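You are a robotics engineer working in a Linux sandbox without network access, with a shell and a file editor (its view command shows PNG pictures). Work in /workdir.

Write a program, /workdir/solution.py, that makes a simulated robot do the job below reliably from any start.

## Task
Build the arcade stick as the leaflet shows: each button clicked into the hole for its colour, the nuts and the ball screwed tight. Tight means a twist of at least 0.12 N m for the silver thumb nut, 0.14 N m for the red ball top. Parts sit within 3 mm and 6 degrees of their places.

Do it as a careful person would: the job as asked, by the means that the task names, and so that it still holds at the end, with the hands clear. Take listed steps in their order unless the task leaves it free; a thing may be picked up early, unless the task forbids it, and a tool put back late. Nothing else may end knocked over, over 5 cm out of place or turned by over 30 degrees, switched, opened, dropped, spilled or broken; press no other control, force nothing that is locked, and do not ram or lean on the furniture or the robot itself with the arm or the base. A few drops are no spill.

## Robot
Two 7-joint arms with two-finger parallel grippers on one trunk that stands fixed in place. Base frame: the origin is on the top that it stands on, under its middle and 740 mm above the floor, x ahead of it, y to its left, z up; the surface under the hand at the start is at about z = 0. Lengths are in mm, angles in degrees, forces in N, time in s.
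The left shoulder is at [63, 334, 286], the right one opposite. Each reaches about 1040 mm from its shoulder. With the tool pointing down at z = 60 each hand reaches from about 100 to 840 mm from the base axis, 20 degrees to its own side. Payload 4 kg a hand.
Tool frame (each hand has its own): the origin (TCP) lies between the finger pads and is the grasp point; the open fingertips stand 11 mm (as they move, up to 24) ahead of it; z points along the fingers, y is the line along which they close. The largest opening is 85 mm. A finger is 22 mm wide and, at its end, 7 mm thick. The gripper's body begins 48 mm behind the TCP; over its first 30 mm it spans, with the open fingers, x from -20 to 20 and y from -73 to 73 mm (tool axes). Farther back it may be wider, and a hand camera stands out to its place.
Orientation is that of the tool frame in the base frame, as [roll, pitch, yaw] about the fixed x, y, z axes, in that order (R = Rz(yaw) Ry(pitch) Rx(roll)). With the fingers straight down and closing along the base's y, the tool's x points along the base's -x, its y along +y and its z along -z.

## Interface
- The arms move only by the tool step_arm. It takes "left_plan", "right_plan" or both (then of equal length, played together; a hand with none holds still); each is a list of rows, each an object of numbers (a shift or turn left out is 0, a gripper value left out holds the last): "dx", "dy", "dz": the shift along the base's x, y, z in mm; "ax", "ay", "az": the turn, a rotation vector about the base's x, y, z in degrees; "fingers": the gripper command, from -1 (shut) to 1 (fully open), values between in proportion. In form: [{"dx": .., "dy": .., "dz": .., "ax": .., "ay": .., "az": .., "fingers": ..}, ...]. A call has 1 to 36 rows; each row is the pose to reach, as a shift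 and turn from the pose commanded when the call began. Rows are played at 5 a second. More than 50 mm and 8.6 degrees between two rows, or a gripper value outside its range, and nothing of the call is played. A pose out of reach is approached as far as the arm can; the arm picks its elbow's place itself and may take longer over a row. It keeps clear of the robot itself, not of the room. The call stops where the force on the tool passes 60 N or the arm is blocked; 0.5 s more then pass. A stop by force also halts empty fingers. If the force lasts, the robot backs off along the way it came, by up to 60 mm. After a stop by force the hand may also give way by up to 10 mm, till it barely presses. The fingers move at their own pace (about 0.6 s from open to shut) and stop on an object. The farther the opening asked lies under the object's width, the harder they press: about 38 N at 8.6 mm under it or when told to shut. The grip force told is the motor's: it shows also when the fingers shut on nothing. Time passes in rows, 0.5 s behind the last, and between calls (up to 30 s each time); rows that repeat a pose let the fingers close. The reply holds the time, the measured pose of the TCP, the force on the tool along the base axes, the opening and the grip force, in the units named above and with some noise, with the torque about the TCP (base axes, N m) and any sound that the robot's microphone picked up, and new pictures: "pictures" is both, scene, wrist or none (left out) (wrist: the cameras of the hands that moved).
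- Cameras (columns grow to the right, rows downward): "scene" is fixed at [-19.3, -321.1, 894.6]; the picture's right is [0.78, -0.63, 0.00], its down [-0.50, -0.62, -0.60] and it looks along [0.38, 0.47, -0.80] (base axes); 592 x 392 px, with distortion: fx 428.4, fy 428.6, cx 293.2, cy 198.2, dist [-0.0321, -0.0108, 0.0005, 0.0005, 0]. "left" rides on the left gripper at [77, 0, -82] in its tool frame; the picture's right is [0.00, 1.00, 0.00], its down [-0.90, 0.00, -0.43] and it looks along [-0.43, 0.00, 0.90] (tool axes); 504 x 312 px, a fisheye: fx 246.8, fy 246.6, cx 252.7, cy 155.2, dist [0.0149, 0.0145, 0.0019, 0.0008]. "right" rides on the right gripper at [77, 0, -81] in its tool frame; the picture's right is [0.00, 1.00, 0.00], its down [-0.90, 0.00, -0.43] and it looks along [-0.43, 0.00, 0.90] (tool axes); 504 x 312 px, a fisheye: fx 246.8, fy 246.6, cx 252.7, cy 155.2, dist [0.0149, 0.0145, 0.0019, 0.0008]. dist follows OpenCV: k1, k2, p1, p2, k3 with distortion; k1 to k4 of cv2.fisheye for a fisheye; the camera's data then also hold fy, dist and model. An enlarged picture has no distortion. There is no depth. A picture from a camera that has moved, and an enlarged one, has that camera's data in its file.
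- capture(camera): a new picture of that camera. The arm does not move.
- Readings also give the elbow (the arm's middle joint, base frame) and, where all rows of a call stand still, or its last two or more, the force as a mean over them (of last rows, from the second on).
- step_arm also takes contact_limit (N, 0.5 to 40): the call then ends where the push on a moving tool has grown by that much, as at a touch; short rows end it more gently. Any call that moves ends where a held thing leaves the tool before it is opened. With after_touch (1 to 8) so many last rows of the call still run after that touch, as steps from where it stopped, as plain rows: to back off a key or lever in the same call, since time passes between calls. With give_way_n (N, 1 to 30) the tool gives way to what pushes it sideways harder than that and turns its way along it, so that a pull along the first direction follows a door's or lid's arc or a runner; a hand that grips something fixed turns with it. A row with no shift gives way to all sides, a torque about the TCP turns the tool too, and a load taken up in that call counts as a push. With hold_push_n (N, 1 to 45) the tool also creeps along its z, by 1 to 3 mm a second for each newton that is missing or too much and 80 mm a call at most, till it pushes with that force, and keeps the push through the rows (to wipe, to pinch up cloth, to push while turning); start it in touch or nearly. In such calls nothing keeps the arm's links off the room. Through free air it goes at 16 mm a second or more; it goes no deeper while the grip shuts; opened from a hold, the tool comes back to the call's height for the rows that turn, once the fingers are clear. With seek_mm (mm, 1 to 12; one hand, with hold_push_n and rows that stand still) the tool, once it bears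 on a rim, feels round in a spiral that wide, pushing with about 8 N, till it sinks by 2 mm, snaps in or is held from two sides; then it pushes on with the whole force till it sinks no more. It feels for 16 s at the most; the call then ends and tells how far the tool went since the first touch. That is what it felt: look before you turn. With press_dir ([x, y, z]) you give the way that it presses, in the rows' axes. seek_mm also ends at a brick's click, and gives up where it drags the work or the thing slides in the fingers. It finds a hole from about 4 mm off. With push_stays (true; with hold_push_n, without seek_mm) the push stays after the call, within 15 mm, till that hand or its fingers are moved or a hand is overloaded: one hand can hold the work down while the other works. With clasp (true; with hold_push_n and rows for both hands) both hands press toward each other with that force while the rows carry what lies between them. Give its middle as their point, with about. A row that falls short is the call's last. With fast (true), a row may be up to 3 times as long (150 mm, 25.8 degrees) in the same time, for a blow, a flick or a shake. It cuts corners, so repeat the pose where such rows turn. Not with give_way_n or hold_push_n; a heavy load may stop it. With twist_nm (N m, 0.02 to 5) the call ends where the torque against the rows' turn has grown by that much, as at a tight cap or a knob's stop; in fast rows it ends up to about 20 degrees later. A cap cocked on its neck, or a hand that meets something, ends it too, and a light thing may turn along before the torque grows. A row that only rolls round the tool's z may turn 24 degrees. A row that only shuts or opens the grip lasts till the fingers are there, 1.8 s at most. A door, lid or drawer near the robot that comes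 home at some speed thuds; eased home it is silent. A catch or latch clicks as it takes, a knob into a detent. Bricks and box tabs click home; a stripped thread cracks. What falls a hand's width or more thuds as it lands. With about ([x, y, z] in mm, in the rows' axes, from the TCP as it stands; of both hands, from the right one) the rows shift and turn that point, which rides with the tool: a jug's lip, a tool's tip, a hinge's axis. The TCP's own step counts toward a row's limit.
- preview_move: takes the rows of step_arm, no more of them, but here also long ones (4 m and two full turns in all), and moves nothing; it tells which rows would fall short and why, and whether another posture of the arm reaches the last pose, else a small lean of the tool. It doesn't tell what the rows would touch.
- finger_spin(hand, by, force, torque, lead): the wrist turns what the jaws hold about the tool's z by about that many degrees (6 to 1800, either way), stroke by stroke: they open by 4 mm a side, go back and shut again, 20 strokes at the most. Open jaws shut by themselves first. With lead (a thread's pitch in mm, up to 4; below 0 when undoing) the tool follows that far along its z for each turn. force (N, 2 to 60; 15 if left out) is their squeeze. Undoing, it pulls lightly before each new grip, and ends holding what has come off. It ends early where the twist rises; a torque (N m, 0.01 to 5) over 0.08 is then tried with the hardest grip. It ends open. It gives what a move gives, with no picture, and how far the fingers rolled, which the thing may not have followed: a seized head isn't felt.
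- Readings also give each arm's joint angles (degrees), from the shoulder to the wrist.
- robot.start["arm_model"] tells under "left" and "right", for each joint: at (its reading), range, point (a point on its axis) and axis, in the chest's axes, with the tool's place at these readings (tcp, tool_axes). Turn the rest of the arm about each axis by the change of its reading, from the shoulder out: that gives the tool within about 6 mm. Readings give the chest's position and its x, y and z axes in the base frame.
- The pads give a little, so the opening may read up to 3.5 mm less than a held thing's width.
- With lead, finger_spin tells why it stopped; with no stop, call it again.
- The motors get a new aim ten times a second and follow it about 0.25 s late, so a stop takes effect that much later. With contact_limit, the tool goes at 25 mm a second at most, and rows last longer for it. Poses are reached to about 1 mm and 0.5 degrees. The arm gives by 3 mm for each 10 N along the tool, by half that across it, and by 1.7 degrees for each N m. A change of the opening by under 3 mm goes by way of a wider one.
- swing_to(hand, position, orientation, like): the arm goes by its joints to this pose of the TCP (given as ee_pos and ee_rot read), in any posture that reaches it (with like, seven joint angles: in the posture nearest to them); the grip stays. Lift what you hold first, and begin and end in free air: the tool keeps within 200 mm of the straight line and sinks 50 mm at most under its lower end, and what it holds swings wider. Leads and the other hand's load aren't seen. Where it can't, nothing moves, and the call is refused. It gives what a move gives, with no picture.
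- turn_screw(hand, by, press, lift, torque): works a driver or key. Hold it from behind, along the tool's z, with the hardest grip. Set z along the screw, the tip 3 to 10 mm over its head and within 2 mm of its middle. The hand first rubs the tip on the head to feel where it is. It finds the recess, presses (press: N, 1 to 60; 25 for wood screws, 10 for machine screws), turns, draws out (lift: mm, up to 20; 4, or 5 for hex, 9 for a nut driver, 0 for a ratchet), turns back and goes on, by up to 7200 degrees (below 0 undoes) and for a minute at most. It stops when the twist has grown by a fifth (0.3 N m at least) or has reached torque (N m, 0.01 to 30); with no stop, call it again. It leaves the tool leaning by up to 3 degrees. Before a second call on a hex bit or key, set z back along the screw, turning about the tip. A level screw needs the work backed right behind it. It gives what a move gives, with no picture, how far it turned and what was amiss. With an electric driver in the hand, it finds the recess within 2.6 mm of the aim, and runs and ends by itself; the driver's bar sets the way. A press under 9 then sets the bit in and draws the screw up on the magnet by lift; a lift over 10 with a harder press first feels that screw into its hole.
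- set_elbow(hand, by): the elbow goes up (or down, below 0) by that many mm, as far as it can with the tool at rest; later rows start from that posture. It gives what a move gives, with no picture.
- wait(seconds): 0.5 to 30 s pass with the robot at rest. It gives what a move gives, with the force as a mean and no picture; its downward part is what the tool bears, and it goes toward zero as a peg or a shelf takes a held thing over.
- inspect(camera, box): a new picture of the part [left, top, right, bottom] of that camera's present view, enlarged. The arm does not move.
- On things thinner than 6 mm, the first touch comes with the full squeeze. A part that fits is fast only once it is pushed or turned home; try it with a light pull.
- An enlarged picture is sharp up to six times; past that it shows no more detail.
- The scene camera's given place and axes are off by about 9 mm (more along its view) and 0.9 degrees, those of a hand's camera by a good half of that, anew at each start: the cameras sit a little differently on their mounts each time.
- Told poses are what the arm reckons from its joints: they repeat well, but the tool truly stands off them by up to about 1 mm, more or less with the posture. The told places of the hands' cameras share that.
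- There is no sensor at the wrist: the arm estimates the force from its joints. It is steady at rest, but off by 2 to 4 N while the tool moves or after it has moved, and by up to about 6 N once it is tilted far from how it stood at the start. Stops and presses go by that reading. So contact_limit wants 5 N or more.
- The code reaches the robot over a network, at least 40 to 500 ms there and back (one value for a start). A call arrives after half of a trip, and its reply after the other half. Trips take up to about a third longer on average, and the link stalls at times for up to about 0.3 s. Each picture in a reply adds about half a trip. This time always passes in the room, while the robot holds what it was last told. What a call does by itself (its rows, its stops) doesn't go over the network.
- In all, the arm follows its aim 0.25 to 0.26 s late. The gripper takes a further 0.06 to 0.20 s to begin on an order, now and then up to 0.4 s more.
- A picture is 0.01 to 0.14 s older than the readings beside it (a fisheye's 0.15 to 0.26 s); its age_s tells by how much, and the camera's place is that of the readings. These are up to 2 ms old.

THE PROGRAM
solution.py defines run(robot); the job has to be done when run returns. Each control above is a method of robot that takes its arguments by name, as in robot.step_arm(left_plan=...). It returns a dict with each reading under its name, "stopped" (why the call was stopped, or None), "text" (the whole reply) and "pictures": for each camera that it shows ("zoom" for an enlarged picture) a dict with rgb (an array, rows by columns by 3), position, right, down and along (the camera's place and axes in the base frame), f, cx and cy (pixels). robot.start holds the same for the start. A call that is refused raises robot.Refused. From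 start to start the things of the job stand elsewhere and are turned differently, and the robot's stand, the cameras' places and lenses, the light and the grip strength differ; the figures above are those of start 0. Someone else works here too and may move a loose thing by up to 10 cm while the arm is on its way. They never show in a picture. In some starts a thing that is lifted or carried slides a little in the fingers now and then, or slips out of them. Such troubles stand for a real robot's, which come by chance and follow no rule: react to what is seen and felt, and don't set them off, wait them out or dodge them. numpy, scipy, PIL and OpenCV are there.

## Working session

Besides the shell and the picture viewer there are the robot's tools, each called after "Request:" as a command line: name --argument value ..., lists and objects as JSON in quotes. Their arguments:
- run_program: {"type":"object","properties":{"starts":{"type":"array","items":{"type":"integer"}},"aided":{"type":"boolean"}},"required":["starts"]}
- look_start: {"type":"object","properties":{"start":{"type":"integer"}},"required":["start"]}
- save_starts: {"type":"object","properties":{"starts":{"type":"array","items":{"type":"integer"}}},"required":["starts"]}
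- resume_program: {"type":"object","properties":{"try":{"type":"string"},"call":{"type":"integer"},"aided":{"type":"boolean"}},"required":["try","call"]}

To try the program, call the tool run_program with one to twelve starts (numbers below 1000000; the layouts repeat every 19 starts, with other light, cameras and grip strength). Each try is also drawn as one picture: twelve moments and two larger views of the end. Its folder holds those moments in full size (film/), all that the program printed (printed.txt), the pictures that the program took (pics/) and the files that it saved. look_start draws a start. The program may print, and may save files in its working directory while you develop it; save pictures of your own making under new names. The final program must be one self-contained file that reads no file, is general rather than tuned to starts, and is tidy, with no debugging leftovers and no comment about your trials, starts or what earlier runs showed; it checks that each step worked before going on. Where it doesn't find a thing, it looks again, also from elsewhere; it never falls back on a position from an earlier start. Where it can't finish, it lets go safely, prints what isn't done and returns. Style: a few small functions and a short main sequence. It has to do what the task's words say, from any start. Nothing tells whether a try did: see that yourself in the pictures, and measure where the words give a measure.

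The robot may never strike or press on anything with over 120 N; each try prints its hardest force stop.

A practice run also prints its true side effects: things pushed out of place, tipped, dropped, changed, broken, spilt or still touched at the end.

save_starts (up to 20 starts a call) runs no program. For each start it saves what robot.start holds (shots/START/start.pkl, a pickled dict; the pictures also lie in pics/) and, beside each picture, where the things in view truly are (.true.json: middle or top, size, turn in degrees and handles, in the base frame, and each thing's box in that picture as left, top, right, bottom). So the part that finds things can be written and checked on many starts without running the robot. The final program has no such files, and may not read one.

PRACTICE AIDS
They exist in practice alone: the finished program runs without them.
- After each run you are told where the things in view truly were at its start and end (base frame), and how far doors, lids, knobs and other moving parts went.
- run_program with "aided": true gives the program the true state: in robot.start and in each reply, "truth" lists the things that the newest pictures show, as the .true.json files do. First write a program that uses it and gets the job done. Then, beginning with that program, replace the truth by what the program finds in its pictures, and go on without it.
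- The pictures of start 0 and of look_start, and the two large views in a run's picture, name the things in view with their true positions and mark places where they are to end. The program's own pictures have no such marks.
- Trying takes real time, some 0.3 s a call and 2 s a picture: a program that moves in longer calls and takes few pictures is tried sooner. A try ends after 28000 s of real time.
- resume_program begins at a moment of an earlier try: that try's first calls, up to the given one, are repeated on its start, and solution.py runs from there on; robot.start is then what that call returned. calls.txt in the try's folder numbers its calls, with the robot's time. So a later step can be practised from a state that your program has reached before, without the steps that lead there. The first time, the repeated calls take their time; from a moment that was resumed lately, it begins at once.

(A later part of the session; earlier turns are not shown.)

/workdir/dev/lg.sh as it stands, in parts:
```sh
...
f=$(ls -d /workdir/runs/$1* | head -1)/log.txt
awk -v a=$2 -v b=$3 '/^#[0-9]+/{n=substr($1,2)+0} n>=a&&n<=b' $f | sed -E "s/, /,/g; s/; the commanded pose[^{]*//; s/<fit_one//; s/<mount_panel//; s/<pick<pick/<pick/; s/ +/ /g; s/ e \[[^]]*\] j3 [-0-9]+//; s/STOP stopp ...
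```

Request:
run_program --starts '[109,113,114,115,116,117,118,119,121,124,128,131]'

```text
start 109: the program ran to its end; ended at 3502 s after 1197 calls; force stops 0; side effects: none; picture: runs/028_start109/film.png
truly, at the start (base frame, mm): arcade stick case middle [272.0, 94.0, 47.0], turned -90.0 degrees; button panel middle [319.0, 338.0, 16.0], turned -1.0 degrees; lever sleeve middle [496.0, -194.0, 21.0], turned -153.0 degrees; dust disc middle [462.0, -82.0, 15.0], turned -89.0 degrees; silver thumb nut middle [414.0, 129.0, 7.0], turned 155.0 degrees; silver thumb nut middle [462.0, 142.0, 7.0], turned 137.0 degrees; silver thumb nut middle [451.0, 62.0, 7.0], turned -100.0 degrees; silver thumb nut middle [593.0, -158.0, 7.0], turned 93.0 degrees; red arcade button middle [333.0, -157.0, 17.0], turned -101.0 degrees; red arcade button middle [249.0, -92.0, 17.0], turned 176.0 degrees; yellow arcade button middle [188.0, -128.0, 17.0], turned 8.0 degrees; yellow arcade button middle [311.0, -83.0, 17.0], turned 22.0 degrees; green arcade button middle [389.0, -124.0, 17.0], turned 81.0 degrees; green arcade button middle [84.0, -123.0, 17.0], turned 34.0 degrees; blue arcade button middle [571.0, -226.0, 17.0], turned -128.0 degrees; blue arcade button middle [115.0, 45.0, 17.0], turned 137.0 degrees
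truly, at the end (base frame, mm): arcade stick case middle [274.0, 97.0, 47.0], turned -91.0 degrees; button panel middle [274.0, 97.0, 50.0], turned -91.0 degrees; lever sleeve middle [267.0, 178.0, 61.0], turned -112.0 degrees; dust disc middle [276.0, 209.0, 53.0], turned -173.0 degrees; silver thumb nut middle [344.0, -14.0, 58.0], turned -173.0 degrees; silver thumb nut middle [202.0, -13.0, 58.0], turned -8.0 degrees; silver thumb nut middle [346.0, 208.0, 58.0], turned -112.0 degrees; silver thumb nut middle [204.0, 209.0, 58.0], turned 109.0 degrees; red arcade button middle [281.0, 117.0, 45.0], turned -71.0 degrees; red arcade button middle [240.0, 118.0, 45.0], turned 57.0 degrees; yellow arcade button middle [251.0, 78.0, 45.0], turned 0.0 degrees; yellow arcade button middle [292.0, 77.0, 45.0], turned 39.0 degrees; green arcade button middle [292.0, 37.0, 45.0], turned 122.0 degrees; green arcade button middle [251.0, 38.0, 45.0], turned 32.0 degrees; blue arcade button middle [244.0, -2.0, 45.0], turned 177.0 degrees; blue arcade button middle [285.0, -3.0, 45.0], turned -143.0 degrees
Trying again: the right hand lost what it held
Trying again: the dust disc is not where it was
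Trying again: the dust disc is not where it was
Trying again: no dust disc is to be seen within reach
Trying again: no dust disc is to be seen within reach
Trying again: no dust disc is to be seen within reach
Trying again: no dust disc is to be seen within reach
Trying again: no dust disc is to be seen within reach
Stopped: no dust disc is to be seen within reach. Not done: dust disc, ball top.

start 113: the program ran to its end; ended at 2916 s after 1048 calls; force stops 0; side effects: none; picture: runs/028_start113/film.png
truly, at the start (base frame, mm): arcade stick case middle [272.0, 194.0, 47.0], turned -90.0 degrees; button panel middle [321.0, 440.0, 16.0], turned 3.0 degrees; lever sleeve middle [383.0, 306.0, 21.0], turned -78.0 degrees; dust disc middle [462.0, 16.0, 15.0], turned -89.0 degrees; silver thumb nut middle [460.0, 239.0, 7.0], turned 165.0 degrees; silver thumb nut middle [391.0, -47.0, 7.0], turned 43.0 degrees; silver thumb nut middle [411.0, 183.0, 7.0], turned -88.0 degrees; silver thumb nut middle [404.0, 128.0, 7.0], turned 58.0 degrees; red arcade button middle [333.0, -50.0, 17.0], turned 125.0 degrees; red arcade button middle [65.0, -131.0, 17.0], turned 4.0 degrees; yellow arcade button middle [118.0, 157.0, 17.0], turned -20.0 degrees; yellow arcade button middle [462.0, 141.0, 17.0], turned 113.0 degrees; green arcade button middle [558.0, -96.0, 17.0], turned -34.0 degrees; green arcade button middle [109.0, 18.0, 17.0], turned 14.0 degrees; blue arcade button middle [328.0, 11.0, 17.0], turned -106.0 degrees; blue arcade button middle [231.0, -23.0, 17.0], turned -87.0 degrees
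truly, at the end (base frame, mm): arcade stick case middle [272.0, 193.0, 47.0], turned -90.0 degrees; button panel middle [272.0, 193.0, 50.0], turned -90.0 degrees; lever sleeve middle [264.0, 273.0, 61.0], turned -43.0 degrees; dust disc middle [264.0, 272.0, 53.0], turned 1.0 degrees; silver thumb nut middle [342.0, 82.0, 58.0], turned 87.0 degrees; silver thumb nut middle [344.0, 304.0, 58.0], turned 21.0 degrees; silver thumb nut middle [200.0, 83.0, 58.0], turned 0.0 degrees; silver thumb nut middle [202.0, 305.0, 58.0], turned -175.0 degrees; red arcade button middle [238.0, 214.0, 45.0], turned 15.0 degrees; red arcade button middle [279.0, 213.0, 45.0], turned -21.0 degrees; yellow arcade button middle [249.0, 173.0, 45.0], turned -66.0 degrees; yellow arcade button middle [290.0, 173.0, 45.0], turned 120.0 degrees; green arcade button middle [290.0, 133.0, 45.0], turned -177.0 degrees; green arcade button middle [249.0, 133.0, 45.0], turned 17.0 degrees; blue arcade button middle [243.0, 94.0, 45.0], turned -151.0 degrees; blue arcade button middle [284.0, 93.0, 45.0], turned -27.0 degrees
Trying again: the right hand lost what it held
The arcade stick is built.

start 114: the program ran to its end; ended at 2820 s after 990 calls; force stops 0; side effects: none; picture: runs/028_start114/film.png
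truly, at the start (base frame, mm): arcade stick case middle [272.0, 144.0, 47.0], turned -90.0 degrees; button panel middle [327.0, 383.0, 16.0], turned 0.0 degrees; lever sleeve middle [247.0, -98.0, 21.0], turned 10.0 degrees; dust disc middle [464.0, -71.0, 15.0], turned -90.0 degrees; silver thumb nut middle [490.0, 394.0, 7.0], turned -120.0 degrees; silver thumb nut middle [445.0, 256.0, 7.0], turned -67.0 degrees; silver thumb nut middle [420.0, 138.0, 7.0], turned 25.0 degrees; silver thumb nut middle [439.0, 65.0, 7.0], turned 164.0 degrees; red arcade button middle [344.0, -23.0, 17.0], turned -16.0 degrees; red arcade button middle [106.0, -22.0, 17.0], turned -165.0 degrees; yellow arcade button middle [159.0, -95.0, 17.0], turned -28.0 degrees; yellow arcade button middle [521.0, -184.0, 17.0], turned 141.0 degrees; green arcade button middle [412.0, 2.0, 17.0], turned -86.0 degrees; green arcade button middle [366.0, -99.0, 17.0], turned -173.0 degrees; blue arcade button middle [281.0, -35.0, 17.0], turned -69.0 degrees; blue arcade button middle [112.0, 79.0, 17.0], turned -4.0 degrees
truly, at the end (base frame, mm): arcade stick case middle [271.0, 143.0, 47.0], turned -91.0 degrees; button panel middle [270.0, 143.0, 50.0], turned -91.0 degrees; lever sleeve middle [264.0, 223.0, 61.0], turned -129.0 degrees; dust disc middle [264.0, 222.0, 53.0], turned -54.0 degrees; silver thumb nut middle [340.0, 31.0, 58.0], turned 128.0 degrees; silver thumb nut middle [198.0, 33.0, 58.0], turned 146.0 degrees; silver thumb nut middle [202.0, 255.0, 58.0], turned 45.0 degrees; silver thumb nut middle [344.0, 253.0, 58.0], turned 150.0 degrees; red arcade button middle [236.0, 164.0, 45.0], turned -83.0 degrees; red arcade button middle [277.0, 163.0, 45.0],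 turned -165.0 degrees; yellow arcade button middle [247.0, 124.0, 45.0], turned 2.0 degrees; yellow arcade button middle [288.0, 123.0, 45.0], turned -174.0 degrees; green arcade button middle [287.0, 83.0, 45.0], turned -54.0 degrees; green arcade button middle [246.0, 84.0, 45.0], turned 157.0 degrees; blue arcade button middle [280.0, 43.0, 45.0], turned -19.0 degrees; blue arcade button middle [239.0, 44.0, 45.0], turned -70.0 degrees
The arcade stick is built.

start 115: the program ran to its end; ended at 3141 s after 1031 calls; force stops 0; side effects: none; picture: runs/028_start115/film.png
truly, at the start (base frame, mm): arcade stick case middle [322.0, 94.0, 47.0], turned -90.0 degrees; button panel middle [390.0, 342.0, 16.0], turned 1.0 degrees; lever sleeve middle [184.0, 0.0, 21.0], turned 162.0 degrees; dust disc middle [512.0, -96.0, 15.0], turned -90.0 degrees; silver thumb nut middle [465.0, 141.0, 7.0], turned -86.0 degrees; silver thumb nut middle [507.0, 129.0, 7.0], turned -96.0 degrees; silver thumb nut middle [520.0, 16.0, 7.0], turned 84.0 degrees; silver thumb nut middle [503.0, 73.0, 7.0], turned -160.0 degrees; red arcade button middle [109.0, -152.0, 17.0], turned 166.0 degrees; red arcade button middle [205.0, -137.0, 17.0], turned 17.0 degrees; yellow arcade button middle [127.0, -37.0, 17.0], turned 79.0 degrees; yellow arcade button middle [457.0, -175.0, 17.0], turned -109.0 degrees; green arcade button middle [264.0, -93.0, 17.0], turned -15.0 degrees; green arcade button middle [364.0, -160.0, 17.0], turned -103.0 degrees; blue arcade button middle [636.0, -216.0, 17.0], turned -17.0 degrees; blue arcade button middle [204.0, -69.0, 17.0], turned 110.0 degrees
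truly, at the end (base frame, mm): arcade stick case middle [325.0, 92.0, 47.0], turned -92.0 degrees; button panel middle [325.0, 91.0, 50.0], turned -92.0 degrees; lever sleeve middle [319.0, 171.0, 61.0], turned 5.0 degrees; dust disc middle [319.0, 171.0, 53.0], turned -26.0 degrees; silver thumb nut middle [392.0, -22.0, 58.0], turned -95.0 degrees; silver thumb nut middle [250.0, -17.0, 58.0], turned 123.0 degrees; silver thumb nut middle [399.0, 200.0, 58.0], turned 57.0 degrees; silver thumb nut middle [257.0, 205.0, 58.0], turned -46.0 degrees; red arcade button middle [331.0, 111.0, 45.0], turned -163.0 degrees; red arcade button middle [290.0, 112.0, 45.0], turned 32.0 degrees; yellow arcade button middle [342.0, 70.0, 45.0], turned 117.0 degrees; yellow arcade button middle [301.0, 72.0, 45.0], turned 149.0 degrees; green arcade button middle [299.0, 32.0, 45.0], turned -46.0 degrees; green arcade button middle [340.0, 30.0, 45.0], turned -61.0 degrees; blue arcade button middle [292.0, -8.0, 45.0], turned -95.0 degrees; blue arcade button middle [333.0, -9.0, 45.0], turned 158.0 degrees
Trying again: the right hand met something on its way down
Trying again: the right hand met something on its way down
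The arcade stick is built.

start 116: the program ran to its end; ended at 3600 s after 1138 calls; force stops 0; side effects: none; picture: runs/028_start116/film.png
truly, at the start (base frame, mm): arcade stick case middle [233.0, 161.0, 47.0], turned 3.0 degrees; button panel middle [300.0, 366.0, 16.0], turned 5.0 degrees; lever sleeve middle [497.0, 54.0, 21.0], turned 141.0 degrees; dust disc middle [511.0, -52.0, 15.0], turned -93.0 degrees; silver thumb nut middle [479.0, 263.0, 7.0], turned -96.0 degrees; silver thumb nut middle [476.0, 156.0, 7.0], turned 43.0 degrees; silver thumb nut middle [391.0, -40.0, 7.0], turned 175.0 degrees; silver thumb nut middle [340.0, -43.0, 7.0], turned 170.0 degrees; red arcade button middle [107.0, -65.0, 17.0], turned -52.0 degrees; red arcade button middle [190.0, -50.0, 17.0], turned 4.0 degrees; yellow arcade button middle [374.0, 13.0, 17.0], turned -68.0 degrees; yellow arcade button middle [455.0, -14.0, 17.0], turned 105.0 degrees; green arcade button middle [304.0, 10.0, 17.0], turned -17.0 degrees; green arcade button middle [262.0, -58.0, 17.0], turned -107.0 degrees; blue arcade button middle [618.0, -126.0, 17.0], turned 96.0 degrees; blue arcade button middle [224.0, 20.0, 17.0], turned 12.0 degrees
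truly, at the end (base frame, mm): arcade stick case middle [233.0, 160.0, 47.0], turned 2.0 degrees; button panel middle [232.0, 160.0, 50.0], turned 2.0 degrees; lever sleeve middle [153.0, 148.0, 61.0], turned 33.0 degrees; dust disc middle [153.0, 148.0, 53.0], turned 123.0 degrees; silver thumb nut middle [341.0, 235.0, 58.0], turned -151.0 degrees; silver thumb nut middle [347.0, 93.0, 58.0], turned 23.0 degrees; silver thumb nut middle [119.0, 226.0, 58.0], turned -6.0 degrees; silver thumb nut middle [125.0, 84.0, 58.0], turned 142.0 degrees; red arcade button middle [214.0, 125.0, 45.0], turned -75.0 degrees; red arcade button middle [212.0, 166.0, 45.0], turned -4.0 degrees; yellow arcade button middle [253.0, 138.0, 45.0], turned -154.0 degrees; yellow arcade button middle [252.0, 179.0, 45.0], turned -148.0 degrees; green arcade button middle [291.0, 181.0, 46.0], turned 117.0 degrees; green arcade button middle [293.0, 140.0, 45.0], turned 174.0 degrees; blue arcade button middle [334.0, 136.0, 45.0], turned -16.0 degrees; blue arcade button middle [332.0, 177.0, 45.0], turned 61.0 degrees
Trying again: the right hand lost what it held
Trying again: the right hand lost what it held
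The arcade stick is built.

start 117: the program ran to its end; ended at 3062 s after 1026 calls; force stops 0; side effects: none; picture: runs/028_start117/film.png
truly, at the start (base frame, mm): arcade stick case middle [320.0, 145.0, 47.0], turned -86.0 degrees; button panel middle [371.0, 386.0, 16.0], turned 0.0 degrees; lever sleeve middle [560.0, -167.0, 21.0], turned -102.0 degrees; dust disc middle [513.0, -53.0, 15.0], turned -93.0 degrees; silver thumb nut middle [505.0, 258.0, 7.0], turned -115.0 degrees; silver thumb nut middle [484.0, 204.0, 7.0], turned -68.0 degrees; silver thumb nut middle [453.0, 5.0, 7.0], turned 127.0 degrees; silver thumb nut middle [521.0, 55.0, 7.0], turned 120.0 degrees; red arcade button middle [392.0, -115.0, 17.0], turned -95.0 degrees; red arcade button middle [271.0, -84.0, 17.0], turned 38.0 degrees; yellow arcade button middle [154.0, -130.0, 17.0], turned 2.0 degrees; yellow arcade button middle [443.0, -61.0, 17.0], turned -91.0 degrees; green arcade button middle [362.0, -29.0, 17.0], turned -78.0 degrees; green arcade button middle [329.0, -112.0, 17.0], turned -10.0 degrees; blue arcade button middle [635.0, -159.0, 17.0], turned 102.0 degrees; blue arcade button middle [102.0, 46.0, 17.0], turned 160.0 degrees
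truly, at the end (base frame, mm): arcade stick case middle [319.0, 143.0, 47.0], turned -87.0 degrees; button panel middle [319.0, 142.0, 50.0], turned -87.0 degrees; lever sleeve middle [306.0, 222.0, 61.0], turned -9.0 degrees; dust disc middle [307.0, 222.0, 53.0], turned -40.0 degrees; silver thumb nut middle [396.0, 36.0, 58.0], turned 103.0 degrees; silver thumb nut middle [254.0, 28.0, 58.0], turned -160.0 degrees; silver thumb nut middle [241.0, 250.0, 58.0], turned -93.0 degrees; silver thumb nut middle [383.0, 258.0, 58.0], turned 108.0 degrees; red arcade button middle [283.0, 160.0, 45.0], turned -170.0 degrees; red arcade button middle [324.0, 162.0, 45.0], turned 52.0 degrees; yellow arcade button middle [297.0, 121.0, 45.0], turned 39.0 degrees; yellow arcade button middle [338.0, 123.0, 45.0], turned -83.0 degrees; green arcade button middle [300.0, 81.0, 45.0], turned -74.0 degrees; green arcade button middle [340.0, 83.0, 45.0], turned 10.0 degrees; blue arcade button middle [296.0, 41.0, 45.0], turned 83.0 degrees; blue arcade button middle [337.0, 43.0, 45.0], turned -133.0 degrees
Trying again: the red button is not where it was
The arcade stick is built.

start 118: the program ran to its end; ended at 3118 s after 989 calls; force stops 0; side effects: none; picture: runs/028_start118/film.png
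truly, at the start (base frame, mm): arcade stick case middle [322.0, 144.0, 47.0], turned -90.0 degrees; button panel middle [341.0, 382.0, 16.0], turned 4.0 degrees; lever sleeve middle [326.0, -15.0, 21.0], turned 36.0 degrees; dust disc middle [513.0, -37.0, 15.0], turned -92.0 degrees; silver thumb nut middle [511.0, 265.0, 7.0], turned -12.0 degrees; silver thumb nut middle [192.0, 6.0, 7.0], turned -129.0 degrees; silver thumb nut middle [457.0, 255.0, 7.0], turned 15.0 degrees; silver thumb nut middle [515.0, 190.0, 7.0], turned -28.0 degrees; red arcade button middle [369.0, -109.0, 17.0], turned -96.0 degrees; red arcade button middle [253.0, -49.0, 17.0], turned -35.0 degrees; yellow arcade button middle [120.0, -15.0, 17.0], turned 96.0 degrees; yellow arcade button middle [599.0, -111.0, 17.0], turned 150.0 degrees; green arcade button middle [377.0, -45.0, 17.0], turned -111.0 degrees; green arcade button middle [111.0, 37.0, 17.0], turned 178.0 degrees; blue arcade button middle [447.0, -13.0, 17.0], turned 2.0 degrees; blue arcade button middle [310.0, -113.0, 17.0], turned -109.0 degrees
truly, at the end (base frame, mm): arcade stick case middle [321.0, 144.0, 47.0], turned -90.0 degrees; button panel middle [322.0, 144.0, 50.0], turned -89.0 degrees; lever sleeve middle [313.0, 224.0, 61.0], turned 82.0 degrees; dust disc middle [313.0, 223.0, 53.0], turned -28.0 degrees; silver thumb nut middle [393.0, 33.0, 58.0], turned -50.0 degrees; silver thumb nut middle [251.0, 32.0, 58.0], turned 155.0 degrees; silver thumb nut middle [391.0, 255.0, 58.0], turned -40.0 degrees; silver thumb nut middle [249.0, 254.0, 58.0], turned 79.0 degrees; red arcade button middle [327.0, 164.0, 45.0], turned -68.0 degrees; red arcade button middle [287.0, 163.0, 45.0],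 turned -68.0 degrees; yellow arcade button middle [299.0, 123.0, 45.0], turned 80.0 degrees; yellow arcade button middle [340.0, 124.0, 45.0], turned -173.0 degrees; green arcade button middle [340.0, 84.0, 45.0], turned -7.0 degrees; green arcade button middle [299.0, 83.0, 45.0], turned -143.0 degrees; blue arcade button middle [294.0, 43.0, 45.0], turned -26.0 degrees; blue arcade button middle [335.0, 44.0, 45.0], turned -82.0 degrees
The arcade stick is built.

start 119: the program ran to its end; ended at 3081 s after 1013 calls; force stops 0; side effects: none; picture: runs/028_start119/film.png
truly, at the start (base frame, mm): arcade stick case middle [319.0, 246.0, 47.0], turned -89.0 degrees; button panel middle [363.0, 488.0, 16.0], turned 0.0 degrees; lever sleeve middle [165.0, 205.0, 21.0], turned -111.0 degrees; dust disc middle [512.0, 54.0, 15.0], turned -90.0 degrees; silver thumb nut middle [523.0, 340.0, 7.0], turned -86.0 degrees; silver thumb nut middle [516.0, 302.0, 7.0], turned -72.0 degrees; silver thumb nut middle [518.0, 226.0, 7.0], turned -96.0 degrees; silver thumb nut middle [510.0, 164.0, 7.0], turned -95.0 degrees; red arcade button middle [616.0, -32.0, 17.0], turned 156.0 degrees; red arcade button middle [117.0, 77.0, 17.0], turned -74.0 degrees; yellow arcade button middle [305.0, 56.0, 17.0], turned -105.0 degrees; yellow arcade button middle [444.0, 12.0, 17.0], turned -112.0 degrees; green arcade button middle [364.0, 75.0, 17.0], turned -98.0 degrees; green arcade button middle [47.0, 119.0, 17.0], turned 15.0 degrees; blue arcade button middle [427.0, 81.0, 17.0], turned -171.0 degrees; blue arcade button middle [290.0, -3.0, 17.0], turned -74.0 degrees
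truly, at the end (base frame, mm): arcade stick case middle [319.0, 246.0, 47.0], turned -89.0 degrees; button panel middle [319.0, 246.0, 50.0], turned -89.0 degrees; lever sleeve middle [309.0, 327.0, 61.0], turned -142.0 degrees; dust disc middle [310.0, 326.0, 53.0], turned -29.0 degrees; silver thumb nut middle [387.0, 359.0, 58.0], turned -122.0 degrees; silver thumb nut middle [250.0, 134.0, 58.0], turned 165.0 degrees; silver thumb nut middle [392.0, 137.0, 58.0], turned -112.0 degrees; silver thumb nut middle [245.0, 356.0, 58.0], turned 32.0 degrees; red arcade button middle [325.0, 266.0, 45.0], turned 174.0 degrees; red arcade button middle [284.0, 265.0, 45.0], turned 76.0 degrees; yellow arcade button middle [337.0, 226.0, 45.0], turned -93.0 degrees; yellow arcade button middle [297.0, 225.0, 45.0], turned -82.0 degrees; green arcade button middle [338.0, 186.0, 45.0], turned 49.0 degrees; green arcade button middle [297.0, 185.0, 45.0], turned 32.0 degrees; blue arcade button middle [333.0, 146.0, 45.0], turned -130.0 degrees; blue arcade button middle [292.0, 145.0, 45.0], turned -36.0 degrees
The arcade stick is built.

start 121: the program ran to its end; ended at 3179 s after 1056 calls; force stops 0; side effects: none; picture: runs/028_start121/film.png
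truly, at the start (base frame, mm): arcade stick case middle [238.0, 48.0, 47.0], turned -1.0 degrees; button panel middle [327.0, 334.0, 16.0], turned 0.0 degrees; lever sleeve middle [265.0, -150.0, 21.0], turned -125.0 degrees; dust disc middle [462.0, -96.0, 15.0], turned -90.0 degrees; silver thumb nut middle [329.0, 216.0, 7.0], turned 41.0 degrees; silver thumb nut middle [462.0, 207.0, 7.0], turned -36.0 degrees; silver thumb nut middle [458.0, 103.0, 7.0], turned -20.0 degrees; silver thumb nut middle [463.0, 40.0, 7.0], turned -126.0 degrees; red arcade button middle [324.0, -142.0, 17.0], turned -96.0 degrees; red arcade button middle [164.0, -88.0, 17.0], turned -142.0 degrees; yellow arcade button middle [393.0, 175.0, 17.0], turned -170.0 degrees; yellow arcade button middle [529.0, -236.0, 17.0], turned -128.0 degrees; green arcade button middle [338.0, -85.0, 17.0], turned 67.0 degrees; green arcade button middle [140.0, -153.0, 17.0], turned -90.0 degrees; blue arcade button middle [401.0, -73.0, 17.0], turned -79.0 degrees; blue arcade button middle [206.0, -164.0, 17.0], turned -8.0 degrees
truly, at the end (base frame, mm): arcade stick case middle [236.0, 48.0, 47.0], turned -2.0 degrees; button panel middle [235.0, 48.0, 50.0], turned -2.0 degrees; lever sleeve middle [156.0, 43.0, 61.0], turned 139.0 degrees; dust disc middle [156.0, 43.0, 53.0], turned 48.0 degrees; silver thumb nut middle [122.0, -19.0, 58.0], turned 95.0 degrees; silver thumb nut middle [127.0, 123.0, 58.0], turned 96.0 degrees; silver thumb nut middle [344.0, -27.0, 58.0], turned -49.0 degrees; silver thumb nut middle [349.0, 115.0, 58.0], turned -146.0 degrees; red arcade button middle [216.0, 55.0, 45.0], turned -65.0 degrees; red arcade button middle [214.0, 14.0, 45.0],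 turned -160.0 degrees; yellow arcade button middle [255.0, 25.0, 45.0], turned 163.0 degrees; yellow arcade button middle [256.0, 66.0, 45.0], turned -61.0 degrees; green arcade button middle [296.0, 64.0, 45.0], turned 111.0 degrees; green arcade button middle [295.0, 23.0, 45.0], turned -81.0 degrees; blue arcade button middle [334.0, 16.0, 45.0], turned -94.0 degrees; blue arcade button middle [336.0, 57.0, 45.0], turned -82.0 degrees
Trying again: the left hand lost what it held
The arcade stick is built.

start 124: the program ran to its end; ended at 3269 s after 1085 calls; force stops 0; side effects: none; picture: runs/028_start124/film.png
truly, at the start (base frame, mm): arcade stick case middle [226.0, 227.0, 47.0], turned -90.0 degrees; button panel middle [277.0, 484.0, 16.0], turned 0.0 degrees; lever sleeve middle [173.0, 7.0, 21.0], turned 76.0 degrees; dust disc middle [414.0, 99.0, 15.0], turned -93.0 degrees; silver thumb nut middle [415.0, 366.0, 7.0], turned -129.0 degrees; silver thumb nut middle [404.0, 205.0, 7.0], turned 50.0 degrees; silver thumb nut middle [411.0, 321.0, 7.0], turned 5.0 degrees; silver thumb nut middle [350.0, 70.0, 7.0], turned -162.0 degrees; red arcade button middle [285.0, -15.0, 17.0], turned -84.0 degrees; red arcade button middle [70.0, 86.0, 17.0], turned -27.0 degrees; yellow arcade button middle [-47.0, 85.0, 17.0], turned -110.0 degrees; yellow arcade button middle [348.0, -16.0, 17.0], turned 53.0 degrees; green arcade button middle [508.0, -57.0, 17.0], turned -96.0 degrees; green arcade button middle [119.0, -21.0, 17.0], turned -99.0 degrees; blue arcade button middle [354.0, 135.0, 17.0], turned -94.0 degrees; blue arcade button middle [235.0, 59.0, 17.0], turned 18.0 degrees
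truly, at the end (base frame, mm): arcade stick case middle [225.0, 227.0, 47.0], turned -90.0 degrees; button panel middle [225.0, 227.0, 50.0], turned -90.0 degrees; lever sleeve middle [217.0, 308.0, 61.0], turned -54.0 degrees; dust disc middle [217.0, 308.0, 53.0], turned -39.0 degrees; silver thumb nut middle [295.0, 116.0, 58.0], turned 137.0 degrees; silver thumb nut middle [154.0, 339.0, 58.0], turned -167.0 degrees; silver thumb nut middle [153.0, 117.0, 58.0], turned -120.0 degrees; silver thumb nut middle [296.0, 338.0, 58.0], turned 134.0 degrees; red arcade button middle [190.0, 248.0, 45.0], turned -168.0 degrees; red arcade button middle [231.0, 247.0, 45.0], turned -45.0 degrees; yellow arcade button middle [243.0, 207.0, 45.0], turned -25.0 degrees; yellow arcade button middle [202.0, 208.0, 45.0], turned 66.0 degrees; green arcade button middle [243.0, 167.0, 45.0], turned -120.0 degrees; green arcade button middle [202.0, 168.0, 45.0], turned -118.0 degrees; blue arcade button middle [237.0, 127.0, 45.0], turned -39.0 degrees; blue arcade button middle [196.0, 128.0, 45.0], turned -20.0 degrees
Trying again: the fingers did not close on a thumb nut
Trying again: the black button is not where it was
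The arcade stick is built.

start 128: the program ran to its end; ended at 2864 s after 1009 calls; force stops 0; side effects: none; picture: runs/028_start128/film.png
truly, at the start (base frame, mm): arcade stick case middle [272.0, 94.0, 47.0], turned -90.0 degrees; button panel middle [319.0, 338.0, 16.0], turned -1.0 degrees; lever sleeve middle [496.0, -194.0, 21.0], turned -153.0 degrees; dust disc middle [462.0, -82.0, 15.0], turned -89.0 degrees; silver thumb nut middle [414.0, 129.0, 7.0], turned 155.0 degrees; silver thumb nut middle [462.0, 142.0, 7.0], turned 137.0 degrees; silver thumb nut middle [451.0, 62.0, 7.0], turned -100.0 degrees; silver thumb nut middle [593.0, -158.0, 7.0], turned 93.0 degrees; red arcade button middle [333.0, -157.0, 17.0], turned -101.0 degrees; red arcade button middle [249.0, -92.0, 17.0], turned 176.0 degrees; yellow arcade button middle [188.0, -128.0, 17.0], turned 8.0 degrees; yellow arcade button middle [311.0, -83.0, 17.0], turned 22.0 degrees; green arcade button middle [389.0, -124.0, 17.0], turned 81.0 degrees; green arcade button middle [84.0, -123.0, 17.0], turned 34.0 degrees; blue arcade button middle [571.0, -226.0, 17.0], turned -128.0 degrees; blue arcade button middle [115.0, 45.0, 17.0], turned 137.0 degrees
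truly, at the end (base frame, mm): arcade stick case middle [273.0, 94.0, 47.0], turned -89.0 degrees; button panel middle [274.0, 93.0, 50.0], turned -89.0 degrees; lever sleeve middle [263.0, 174.0, 61.0], turned 157.0 degrees; dust disc middle [263.0, 174.0, 53.0], turned -37.0 degrees; silver thumb nut middle [343.0, 206.0, 58.0], turned 79.0 degrees; silver thumb nut middle [345.0, -16.0, 58.0], turned 73.0 degrees; silver thumb nut middle [203.0, -18.0, 58.0], turned 146.0 degrees; silver thumb nut middle [201.0, 204.0, 58.0], turned 121.0 degrees; red arcade button middle [279.0, 113.0, 45.0], turned -69.0 degrees; red arcade button middle [238.0, 113.0, 45.0], turned 58.0 degrees; yellow arcade button middle [251.0, 73.0, 45.0], turned 15.0 degrees; yellow arcade button middle [292.0, 74.0, 45.0], turned 37.0 degrees; green arcade button middle [292.0, 34.0, 45.0], turned 108.0 degrees; green arcade button middle [251.0, 33.0, 45.0], turned -85.0 degrees; blue arcade button middle [246.0, -7.0, 45.0], turned -137.0 degrees; blue arcade button middle [287.0, -6.0, 45.0], turned -170.0 degrees
The arcade stick is built.

start 131: the program ran to its end; ended at 451 s after 194 calls; force stops 0; side effects: none; picture: runs/028_start131/film.png
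truly, at the start (base frame, mm): arcade stick case middle [270.0, 94.0, 47.0], turned -90.0 degrees; button panel middle [344.0, 335.0, 16.0], turned -3.0 degrees; lever sleeve middle [164.0, -93.0, 21.0], turned 143.0 degrees; dust disc middle [459.0, -96.0, 15.0], turned -87.0 degrees; silver thumb nut middle [456.0, 211.0, 7.0], turned -85.0 degrees; silver thumb nut middle [461.0, 117.0, 7.0], turned -112.0 degrees; silver thumb nut middle [267.0, -78.0, 7.0], turned 169.0 degrees; silver thumb nut middle [553.0, -173.0, 7.0], turned 101.0 degrees; red arcade button middle [366.0, -120.0, 17.0], turned 38.0 degrees; red arcade button middle [50.0, -182.0, 17.0], turned -117.0 degrees; yellow arcade button middle [120.0, -18.0, 17.0], turned -173.0 degrees; yellow arcade button middle [397.0, -53.0, 17.0], turned 163.0 degrees; green arcade button middle [121.0, 95.0, 17.0], turned -92.0 degrees; green arcade button middle [456.0, 23.0, 17.0], turned -114.0 degrees; blue arcade button middle [173.0, -164.0, 17.0], turned 123.0 degrees; blue arcade button middle [302.0, -154.0, 17.0], turned -53.0 degrees
truly, at the end (base frame, mm): arcade stick case middle [270.0, 94.0, 47.0], turned -90.0 degrees; button panel middle [269.0, 94.0, 50.0], turned -90.0 degrees; lever sleeve middle [164.0, -93.0, 21.0], turned 143.0 degrees; dust disc middle [459.0, -96.0, 15.0], turned -87.0 degrees; silver thumb nut middle [456.0, 211.0, 7.0], turned -85.0 degrees; silver thumb nut middle [461.0, 117.0, 7.0], turned -112.0 degrees; silver thumb nut middle [267.0, -78.0, 7.0], turned 169.0 degrees; silver thumb nut middle [553.0, -173.0, 7.0], turned 101.0 degrees; red arcade button middle [366.0, -120.0, 17.0], turned 38.0 degrees; red arcade button middle [50.0, -182.0,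 17.0], turned -117.0 degrees; yellow arcade button middle [120.0, -18.0, 17.0], turned -173.0 degrees; yellow arcade button middle [397.0, -53.0, 17.0], turned 163.0 degrees; green arcade button middle [121.0, 95.0, 17.0], turned -92.0 degrees; green arcade button middle [456.0, 23.0, 17.0], turned -114.0 degrees; blue arcade button middle [173.0, -164.0, 17.0], turned 123.0 degrees; blue arcade button middle [302.0, -154.0, 17.0], turned -53.0 degrees
Trying again: the panel does not look as it should
Trying again: the panel or the case is not to be seen
Trying again: the panel or the case is not to be seen
Trying again: the panel or the case is not to be seen
Stopped: the panel or the case is not to be seen. Not done: panel, thumb nut, black button, red button, yellow button, green button, blue button, sleeve, dust disc, ball top.
```

```bash
cd /workdir && c(){ grep -v "shot\|COLOUR" | sed -E "s/, /,/g; s/ +/ /g; s/ e \[[^]]*\] j3 [-0-9]+//; s/; the commanded pose[^{]*//" | cut -c1-${W:-230}; }; echo "--- 131"; grep -n -B22 -m1 "!! SETBACK" runs/028_start131/log.txt | c; grep -n fit_mount runs/028_start131/log.txt; echo "--- 109"; grep -n -B8 -A22 -m1 "!! SETBACK" runs/028_start109/log.txt | c
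```

```text
--- 131
119- lies_on seat_panel<mount_panel True [-0.44 1.65 0.4 -0.26 -0.16 -0.05]
120-#83 grip<release<mount_panel l t 180.9 [259.6,95.6,65.2] [-178.8,-1.2,-127.3] F [0.3,-0.7,1.6] w 60.0 0.0 j7 76 
121-#84 rise<mount_panel l t 182.2 [259.5,95.7,80.3] [-178.7,-1.2,-127.3] F [-0.9,2.2,1.5] w 60.0 0.0 j7 76 
122-#85 rise<mount_panel l t 183.6 [259.4,95.5,170.4] [-178.4,-0.7,-127.3] F [-0.8,0.5,0.8] w 60.0 0.1 j7 77 
123-#86 grip<rise<mount_panel l t 184.8 [259.1,95.2,170.1] [-178.5,-0.7,-127.3] F [-0.1,0.1,1.6] w 84.8 0.0 j7 77 
125- align check_panel<mount_panel [269.94 94.71 52. 0. 0. -89.45] q0.94 d[-0.08 0.46 0.03]
126-#88 swing<stand_ready<call_up l t 189.6 [419.7,-139.6,259.3] [180.0,0.2,-130.7] F [1.5,1.4,-0.1] w 84.8 0.1 j7 77 
127-#89 swing<stand_ready<call_up l t 192.2 [358.8,200.0,380.4] [-179.7,0.1,-101.6] F [0.8,1.5,0.1] w 84.8 0.0 j7 78 
128-#90 swing<call_up<travel l t 195.2 [476.1,271.8,720.6] [-135.6,-8.5,-89.3] F [0.7,0.6,-1.6] w 84.8 0.0 j7 78 
129-#91 swing<stand_ready<call_up r t 198.1 [359.6,-199.8,379.6] [180.0,0.2,-86.3] F [0.4,0.5,1.5] w 85.2 0.1 j7 -109 
130-#92 swing<travel<view_from r t 200.9 [419.5,20.2,170.4] [179.8,-0.1,-65.2] F [-0.1,0.5,1.3] w 85.2 0.0 j7 -109 
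131-#93 swing<travel<view_from r t 202.9 [208.9,94.8,251.7] [180.0,-0.1,-34.5] F [1.9,2.8,0.3] w 85.2 0.2 j7 -105 
133-#95 swing<travel<view_from r t 208.1 [330.1,69.4,192.2] [-179.9,0.1,20.8] F [-0.1,0.8,0.1] w 85.2 0.0 j7 -35 
135-#97 swing<travel<view_from r t 210.6 [300.0,20.1,170.5] [-179.8,0.0,20.8] F [1.2,1.1,1.7] w 85.2 0.0 j7 -35 
136-#98 swing<travel<view_from r t 214.9 [219.5,94.6,252.1] [179.9,0.2,104.3] F [1.1,0.3,0.9] w 85.2 0.1 j7 34 
138-#100 swing<travel<view_from r t 219.6 [330.1,69.2,202.4] [-179.8,-0.1,160.7] F [-1.0,1.6,0.0] w 85.2 0.0 j7 105 
140- fit_mount calibrate<mount_panel [270.61 94.16 52. -0. -0. -90.57] q0.78 mount [ 4.84 0.52 6.25 0.47 -0.35 0.2 ]
141:!! SETBACK calibrate<mount_panel the panel does not look as it should
54:    fit_mount calibrate<mount_panel [344.85 334.6   18.     0.     0.    -2.76] q0.94 mount [-2.56 -1.05 -2.19  0.55  0.15 -0.15]
140:    fit_mount calibrate<mount_panel [270.61  94.16  52.    -0.    -0.   -90.57] q0.78 mount [ 4.84  0.52  6.25  0.47 -0.35  0.2 ]
--- 109
1097- align check_panel<insert [273.84 93.67 52. 0. 0. -89.9 ] q0.90 d[0.93 0.05 0.11]
1098-#901 descend<lower<insert r t 2755.9 [266.6,168.1,119.6] [179.8,11.7,-82.3] F [2.1,2.6,-0.8] w 36.6 20.8 j7 -138 
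1099-#902 lower<insert<fit r t 2759.1 [267.4,168.3,99.5] [179.9,12.0,-82.3] F [1.3,1.0,-0.7] w 36.6 20.7 j7 -137 STOP stopped in row 11 (right hand): the force on the tool changed by as much as was asked
1100-#903 press<lower<insert r t 2760.5 [267.2,169.3,97.8] [-180.0,12.5,-82.2] F [0.9,-0.5,9.2] w 36.6 20.3 j7 -136 
1101-#904 press<lower<insert r t 2765.6 [267.7,168.2,88.4] [-175.2,11.7,-81.1] F [1.8,3.4,0.1] w 21.5 20.6 j7 -140 STOP stopped in row 3 (right hand): it sank and bears again,or is held from two sides{'the right tool went since th
1102- lower insert<fit dust disc False off [ 1.31 -0.35 11.59]
1103-#905 rise<insert<fit r t 2767.0 [268.7,165.4,96.5] [-175.5,11.3,-81.3] F [2.5,-1.0,-17.7] w 21.5 20.3 j7 -140 
1104-#906 rise<insert<fit r t 2768.6 [268.6,170.7,160.5] [-175.2,12.2,-81.3] F [1.6,1.9,-0.8] w 0.0 16.5 j7 -141 STOP stopped in row 3 (right hand): the held thing left the tool
1105:!! SETBACK rise<insert<fit the right hand lost what it held
1106-#907 grip<release<free_hands r t 2770.2 [268.1,169.3,155.6] [-175.4,11.9,-81.3] F [2.2,2.0,-1.5] w 85.1 0.0 j7 -141 
1107-#908 swing<travel<approach r t 2772.5 [265.8,173.8,170.0] [179.8,0.1,-82.2] F [0.8,0.9,-1.3] w 85.1 0.1 j7 -149 
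1109- align check_panel<visit [274.61 97.01 52. -0. -0. -90.51] q0.85 d[-3.34 0.78 -0.62]
1111- align check_panel<is_seated [274.59 96.95 52. -0. -0. -90.5 ] q0.87 d[ 0.06 -0.02 0.01]
1113- search_near is_seated<fit [267.29 177.01 54. -90.5 ] s0.10
1114-#913 swing<travel<view_from r t 2776.6 [185.6,174.5,289.9] [180.0,0.0,-73.8] F [3.0,1.7,-1.0] w 85.1 0.0 j7 -150 
1116-#915 swing<travel<view_from r t 2779.7 [305.8,243.6,289.6] [179.9,-0.2,-83.1] F [-0.1,0.5,-0.9] w 85.1 0.0 j7 -149 
1118-#917 swing<travel<view_from r t 2783.0 [305.9,105.3,290.2] [-179.9,0.2,-89.2] F [2.1,2.3,-1.9] w 85.1 0.1 j7 -149 
1120- STOCK 1 bal(462,-134,6)
1121-#919 swing<stand_ready<survey r t 2786.5 [299.8,139.7,169.2] [-179.9,0.0,-86.9] F [2.2,1.2,-0.5] w 85.1 0.2 j7 -149 
1122-#920 swing<stand_ready<survey r t 2789.5 [359.9,-200.1,380.0] [179.8,0.0,-126.2] F [1.6,2.6,-1.1] w 85.1 0.0 j7 -149 
1123-#921 swing<survey<fetch r t 2800.8 [529.9,-20.0,369.8] [-179.9,0.1,90.0] F [1.2,1.7,-1.5] w 85.1 0.0 j7 56 
1125-#923 swing<survey<fetch r t 2804.2 [319.4,-19.9,370.5] [-180.0,0.1,90.0] F [2.6,2.2,-1.5] w 85.1 0.0 j7 40 
1127-#925 swing<survey<fetch r t 2810.7 [300.5,50.0,370.4] [-179.9,0.2,-0.1] F [2.5,1.2,0.1] w 85.1 0.0 j7 -58 
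```

```bash
cd /workdir && c(){ grep -v "shot\|COLOUR\|pinpoint identify" | sed -E "s/, /,/g; s/ +/ /g; s/ e \[[^]]*\] j3 [-0-9]+//; s/; the commanded pose[^{]*//" | cut -c1-${W:-220}; }; for s in 113 116 121; do echo "--- $s"; grep -n -B5 "!! SETBACK" runs/028_start$s/log.txt | c; done; echo "--- 115"; grep -n -B9 -A2 "!! SETBACK" runs/028_start115/log.txt | c; echo "--- 124";  grep -n -B9 -m1 "!! SETBACK" runs/028_start124/log.txt | cut -c1-200
```

```text
--- 113
1014-#832 descend<pick<pick r t 2307.3 [381.4,306.8,71.9] [-179.9,0.0,168.1] F [-0.2,0.7,2.1] w 28.0 0.1 j7 104 
1015-#833 descend<pick<pick r t 2309.4 [382.4,306.3,43.6] [-179.9,0.0,168.1] F [0.9,0.6,2.1] w 28.0 0.1 j7 105 
1016-#834 grip<seize<pick r t 2310.5 [382.1,306.3,44.2] [-179.9,0.0,168.1] F [0.4,2.1,2.9] w 12.9 44.9 j7 105 
1017-#835 rise<pick<pick r t 2311.7 [382.7,306.8,59.4] [-179.9,0.0,168.1] F [0.4,1.0,0.4] w 12.9 45.0 j7 105 
1018-#836 rise<pick<pick r t 2312.9 [381.9,306.5,133.2] [180.0,0.0,168.1] F [-1.1,0.8,0.8] w 0.0 34.3 j7 105 
1019:!! SETBACK rise<pick<pick the right hand lost what it held
--- 116
925-#763 descend<pick<pick r t 2536.1 [263.0,-50.9,44.0] [179.7,12.3,83.4] F [2.7,-0.7,0.7] w 46.8 0.2 j7 18 
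926-#764 grip<seize<pick r t 2538.2 [263.1,-51.1,44.1] [179.7,12.3,83.5] F [2.1,0.0,1.7] w 33.2 29.6 j7 18 
927-#765 rise<pick<pick r t 2539.7 [263.6,-50.7,59.1] [179.7,12.3,83.5] F [1.6,-1.8,-0.7] w 33.2 29.8 j7 18 
928-#766 rise<pick<pick r t 2541.4 [263.0,-51.5,170.3] [179.7,12.3,83.5] F [2.4,-0.6,0.0] w 33.2 29.2 j7 20 
929-#767 swing<travel<approach r t 2545.0 [409.5,96.1,229.2] [179.8,4.4,73.8] F [1.0,-1.5,1.1] w 0.0 21.7 j7 21 STOP stopped (right hand): the held thing left the tool{'heard': 'thud','stopped (right hand)': 'the held th
930:!! SETBACK swing<travel<approach the right hand lost what it held
--
1143-#944 descend<pick<pick r t 2981.2 [493.3,57.8,73.3] [-179.9,12.0,161.4] F [2.5,-0.1,1.7] w 27.6 0.1 j7 106 
1144-#945 descend<pick<pick r t 2983.7 [493.0,57.4,45.6] [-179.9,12.0,161.4] F [2.7,-0.3,1.6] w 27.6 0.1 j7 105 
1145-#946 grip<seize<pick r t 2985.2 [493.0,57.5,45.9] [180.0,12.0,161.4] F [2.7,-0.9,2.2] w 12.7 29.8 j7 105 
1146-#947 rise<pick<pick r t 2986.7 [492.9,57.3,60.8] [180.0,12.0,161.4] F [1.4,-0.7,-1.2] w 12.7 29.6 j7 105 
1147-#948 rise<pick<pick r t 2989.0 [493.3,57.1,170.2] [179.8,12.2,161.4] F [3.1,-1.8,0.3] w 0.0 24.7 j7 108 STOP stopped in row 4 (right hand): the held thing left the tool
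1148:!! SETBACK rise<pick<pick the right hand lost what it held
--- 121
67-#46 descend<pick_panel<mount_panel l t 126.5 [326.2,324.8,42.4] [-179.9,0.1,-37.0] F [0.1,0.3,-0.3] w 59.3 0.1 j7 38 
68-#47 descend<pick_panel<mount_panel l t 127.8 [326.6,324.8,30.4] [180.0,0.1,-37.0] F [-0.2,-0.2,0.1] w 59.3 0.0 j7 38 
69-#48 grip<pick_panel<mount_panel l t 129.6 [326.8,324.8,30.8] [179.8,-0.2,-37.0] F [0.5,0.9,-0.2] w 44.9 41.8 j7 39 
70-#49 rise<pick_panel<mount_panel l t 130.9 [326.7,324.8,45.4] [179.8,-0.2,-37.0] F [-0.2,0.2,-3.6] w 44.9 41.6 j7 39 
71-#50 rise<pick_panel<mount_panel l t 133.1 [326.4,325.4,171.1] [-180.0,-0.5,-36.9] F [-1.1,0.1,-0.5] w 0.0 32.1 j7 37 STOP stopped in row 5 (left hand): the held thing left the tool
72:!! SETBACK rise<pick_panel<mount_panel the left hand lost what it held
--- 115
973-#795 swing<call_up<travel l t 2440.1 [476.9,271.3,721.0] [146.1,31.1,119.5] F [1.5,0.3,0.4] w 85.3 0.1 j7 -137 
974-#796 swing<stand_ready<call_up r t 2443.4 [359.6,-199.8,380.1] [180.0,-0.1,-82.7] F [0.8,-1.9,-0.8] w 85.3 0.1 j7 -106 
975-#797 swing<travel<approach r t 2447.1 [179.6,20.1,260.1] [179.9,0.0,-35.4] F [1.7,-0.6,-0.8] w 85.3 0.0 j7 -106 
976-#798 swing<travel<approach r t 2457.5 [634.2,-210.8,169.5] [179.9,12.1,101.2] F [0.1,-0.5,-1.4] w 85.3 0.0 j7 78 
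977-#800 descend<pick<pick r t 2462.6 [634.3,-210.9,78.3] [179.8,12.1,101.1] F [1.2,-0.8,-0.9] w 47.3 0.1 j7 76 
980-#802 descend<pick<pick r t 2464.7 [634.8,-209.7,65.2] [179.8,11.5,101.7] F [-0.4,-0.4,1.8] w 47.3 0.1 j7 76 
981-#803 descend<pick<pick r t 2467.0 [634.0,-208.4,53.1] [179.0,10.4,102.4] F [-0.3,-1.8,-0.3] w 47.3 0.0 j7 76 STOP stopped in row 6 (right hand): the force on the tool changed by as much as was asked
982:!! SETBACK descend<pick<pick the right hand met something on its way down
983-#804 rise<free_hands r t 2468.4 [634.2,-208.2,68.6] [179.2,10.7,102.1] F [0.4,-1.0,-1.5] w 47.3 0.1 j7 76 
984-#805 rise<free_hands r t 2470.1 [634.4,-208.9,169.5] [179.1,10.7,102.1] F [0.7,-1.0,-1.5] w 47.3 0.0 j7 79 
--
995-#815 swing<travel<view_from r t 2487.3 [359.6,-160.3,260.0] [179.9,0.0,89.7] F [1.0,-0.6,-0.8] w 85.3 0.0 j7 60 
996-#816 swing<travel<view_from r t 2494.3 [609.8,-190.3,166.7] [180.0,0.2,-45.5] F [1.6,-1.5,-1.1] w 85.3 0.0 j7 -59 
998- find_lie examine<stand_up blue button s1.08 tilt 0 at [ 635.67 -215.5 17. ] hd -18
999-== PICK blue button [ 635.67 -215.5 0. ] right 1
1000- choose_grip pick<pick LEAN
1001-#818 swing<travel<approach r t 2504.0 [360.0,-160.1,259.4] [-179.9,0.1,95.1] F [1.0,-0.5,-0.5] w 85.3 0.0 j7 65 
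1002-#819 swing<travel<approach r t 2507.1 [636.1,-210.9,170.0] [-179.8,11.8,86.2] F [1.0,-0.3,-1.3] w 85.3 0.0 j7 66 
1003-#821 descend<pick<pick r t 2511.7 [635.3,-210.1,102.1] [178.9,10.9,86.7] F [-1.1,-2.7,1.5] w 47.3 0.0 j7 64 STOP stopped in row 17 (right hand): the force on the tool changed by as much as was asked
1004:!! SETBACK descend<pick<pick the right hand met something on its way down
1005-#822 rise<free_hands r t 2513.2 [636.0,-211.0,116.4] [179.9,12.1,86.3] F [1.7,-1.2,-1.0] w 47.3 0.0 j7 64 
1006-#823 rise<free_hands r t 2514.4 [635.8,-210.4,169.9] [179.9,12.1,86.3] F [1.6,-1.3,-0.7] w 47.3 0.1 j7 65 
--- 124
108-#81 shot 27 confirm<pick<pick
109-    pinpoint identify<confirm thumb nut [350.6   68.92   0.  ] s1.05
110-    pinpoint identify<confirm black button [339.05  72.19   0.  ] s0.29
111-    pinpoint identify<confirm sleeve [340.19  70.91   6.  ] s0.18
112-    pinpoint identify<confirm dust disc [349.81  65.28  14.  ] s0.17
113-#82 descend<pick<pick r t 209.4 [345.4, 70.7, 43.5] [-179.9, 12.1, 159.0] F [1.5, -0.4, 0.3] w 33.2 0.0 e [198, -79, 594] j3 1 j7 82  
114-#83 descend<pick<pick r t 211.1 [345.9, 70.6, 26.9] [-179.9, 12.1, 159.0] F [2.2, 0.4, 0.8] w 33.2 0.1 e [202, -70, 584] j3 1 j7 82  
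115-#84 grip<seize<pick r t 212.4 [345.9, 70.6, 27.0] [-179.9, 12.1, 159.0] F [2.2, 0.5, 0.7] w 0.0 24.8 e [202, -70, 585] j3 1 j7 82  
116-#85 grip<release<seize r t 213.7 [345.9, 70.6, 27.0] [-179.9, 12.1, 159.0] F [2.3, 0.2, 0.7] w 34.1 0.1 e [202, -70, 585] j3 1 j7 82  
117:!! SETBACK seize<pick<pick the fingers did not close on a thumb nut
```

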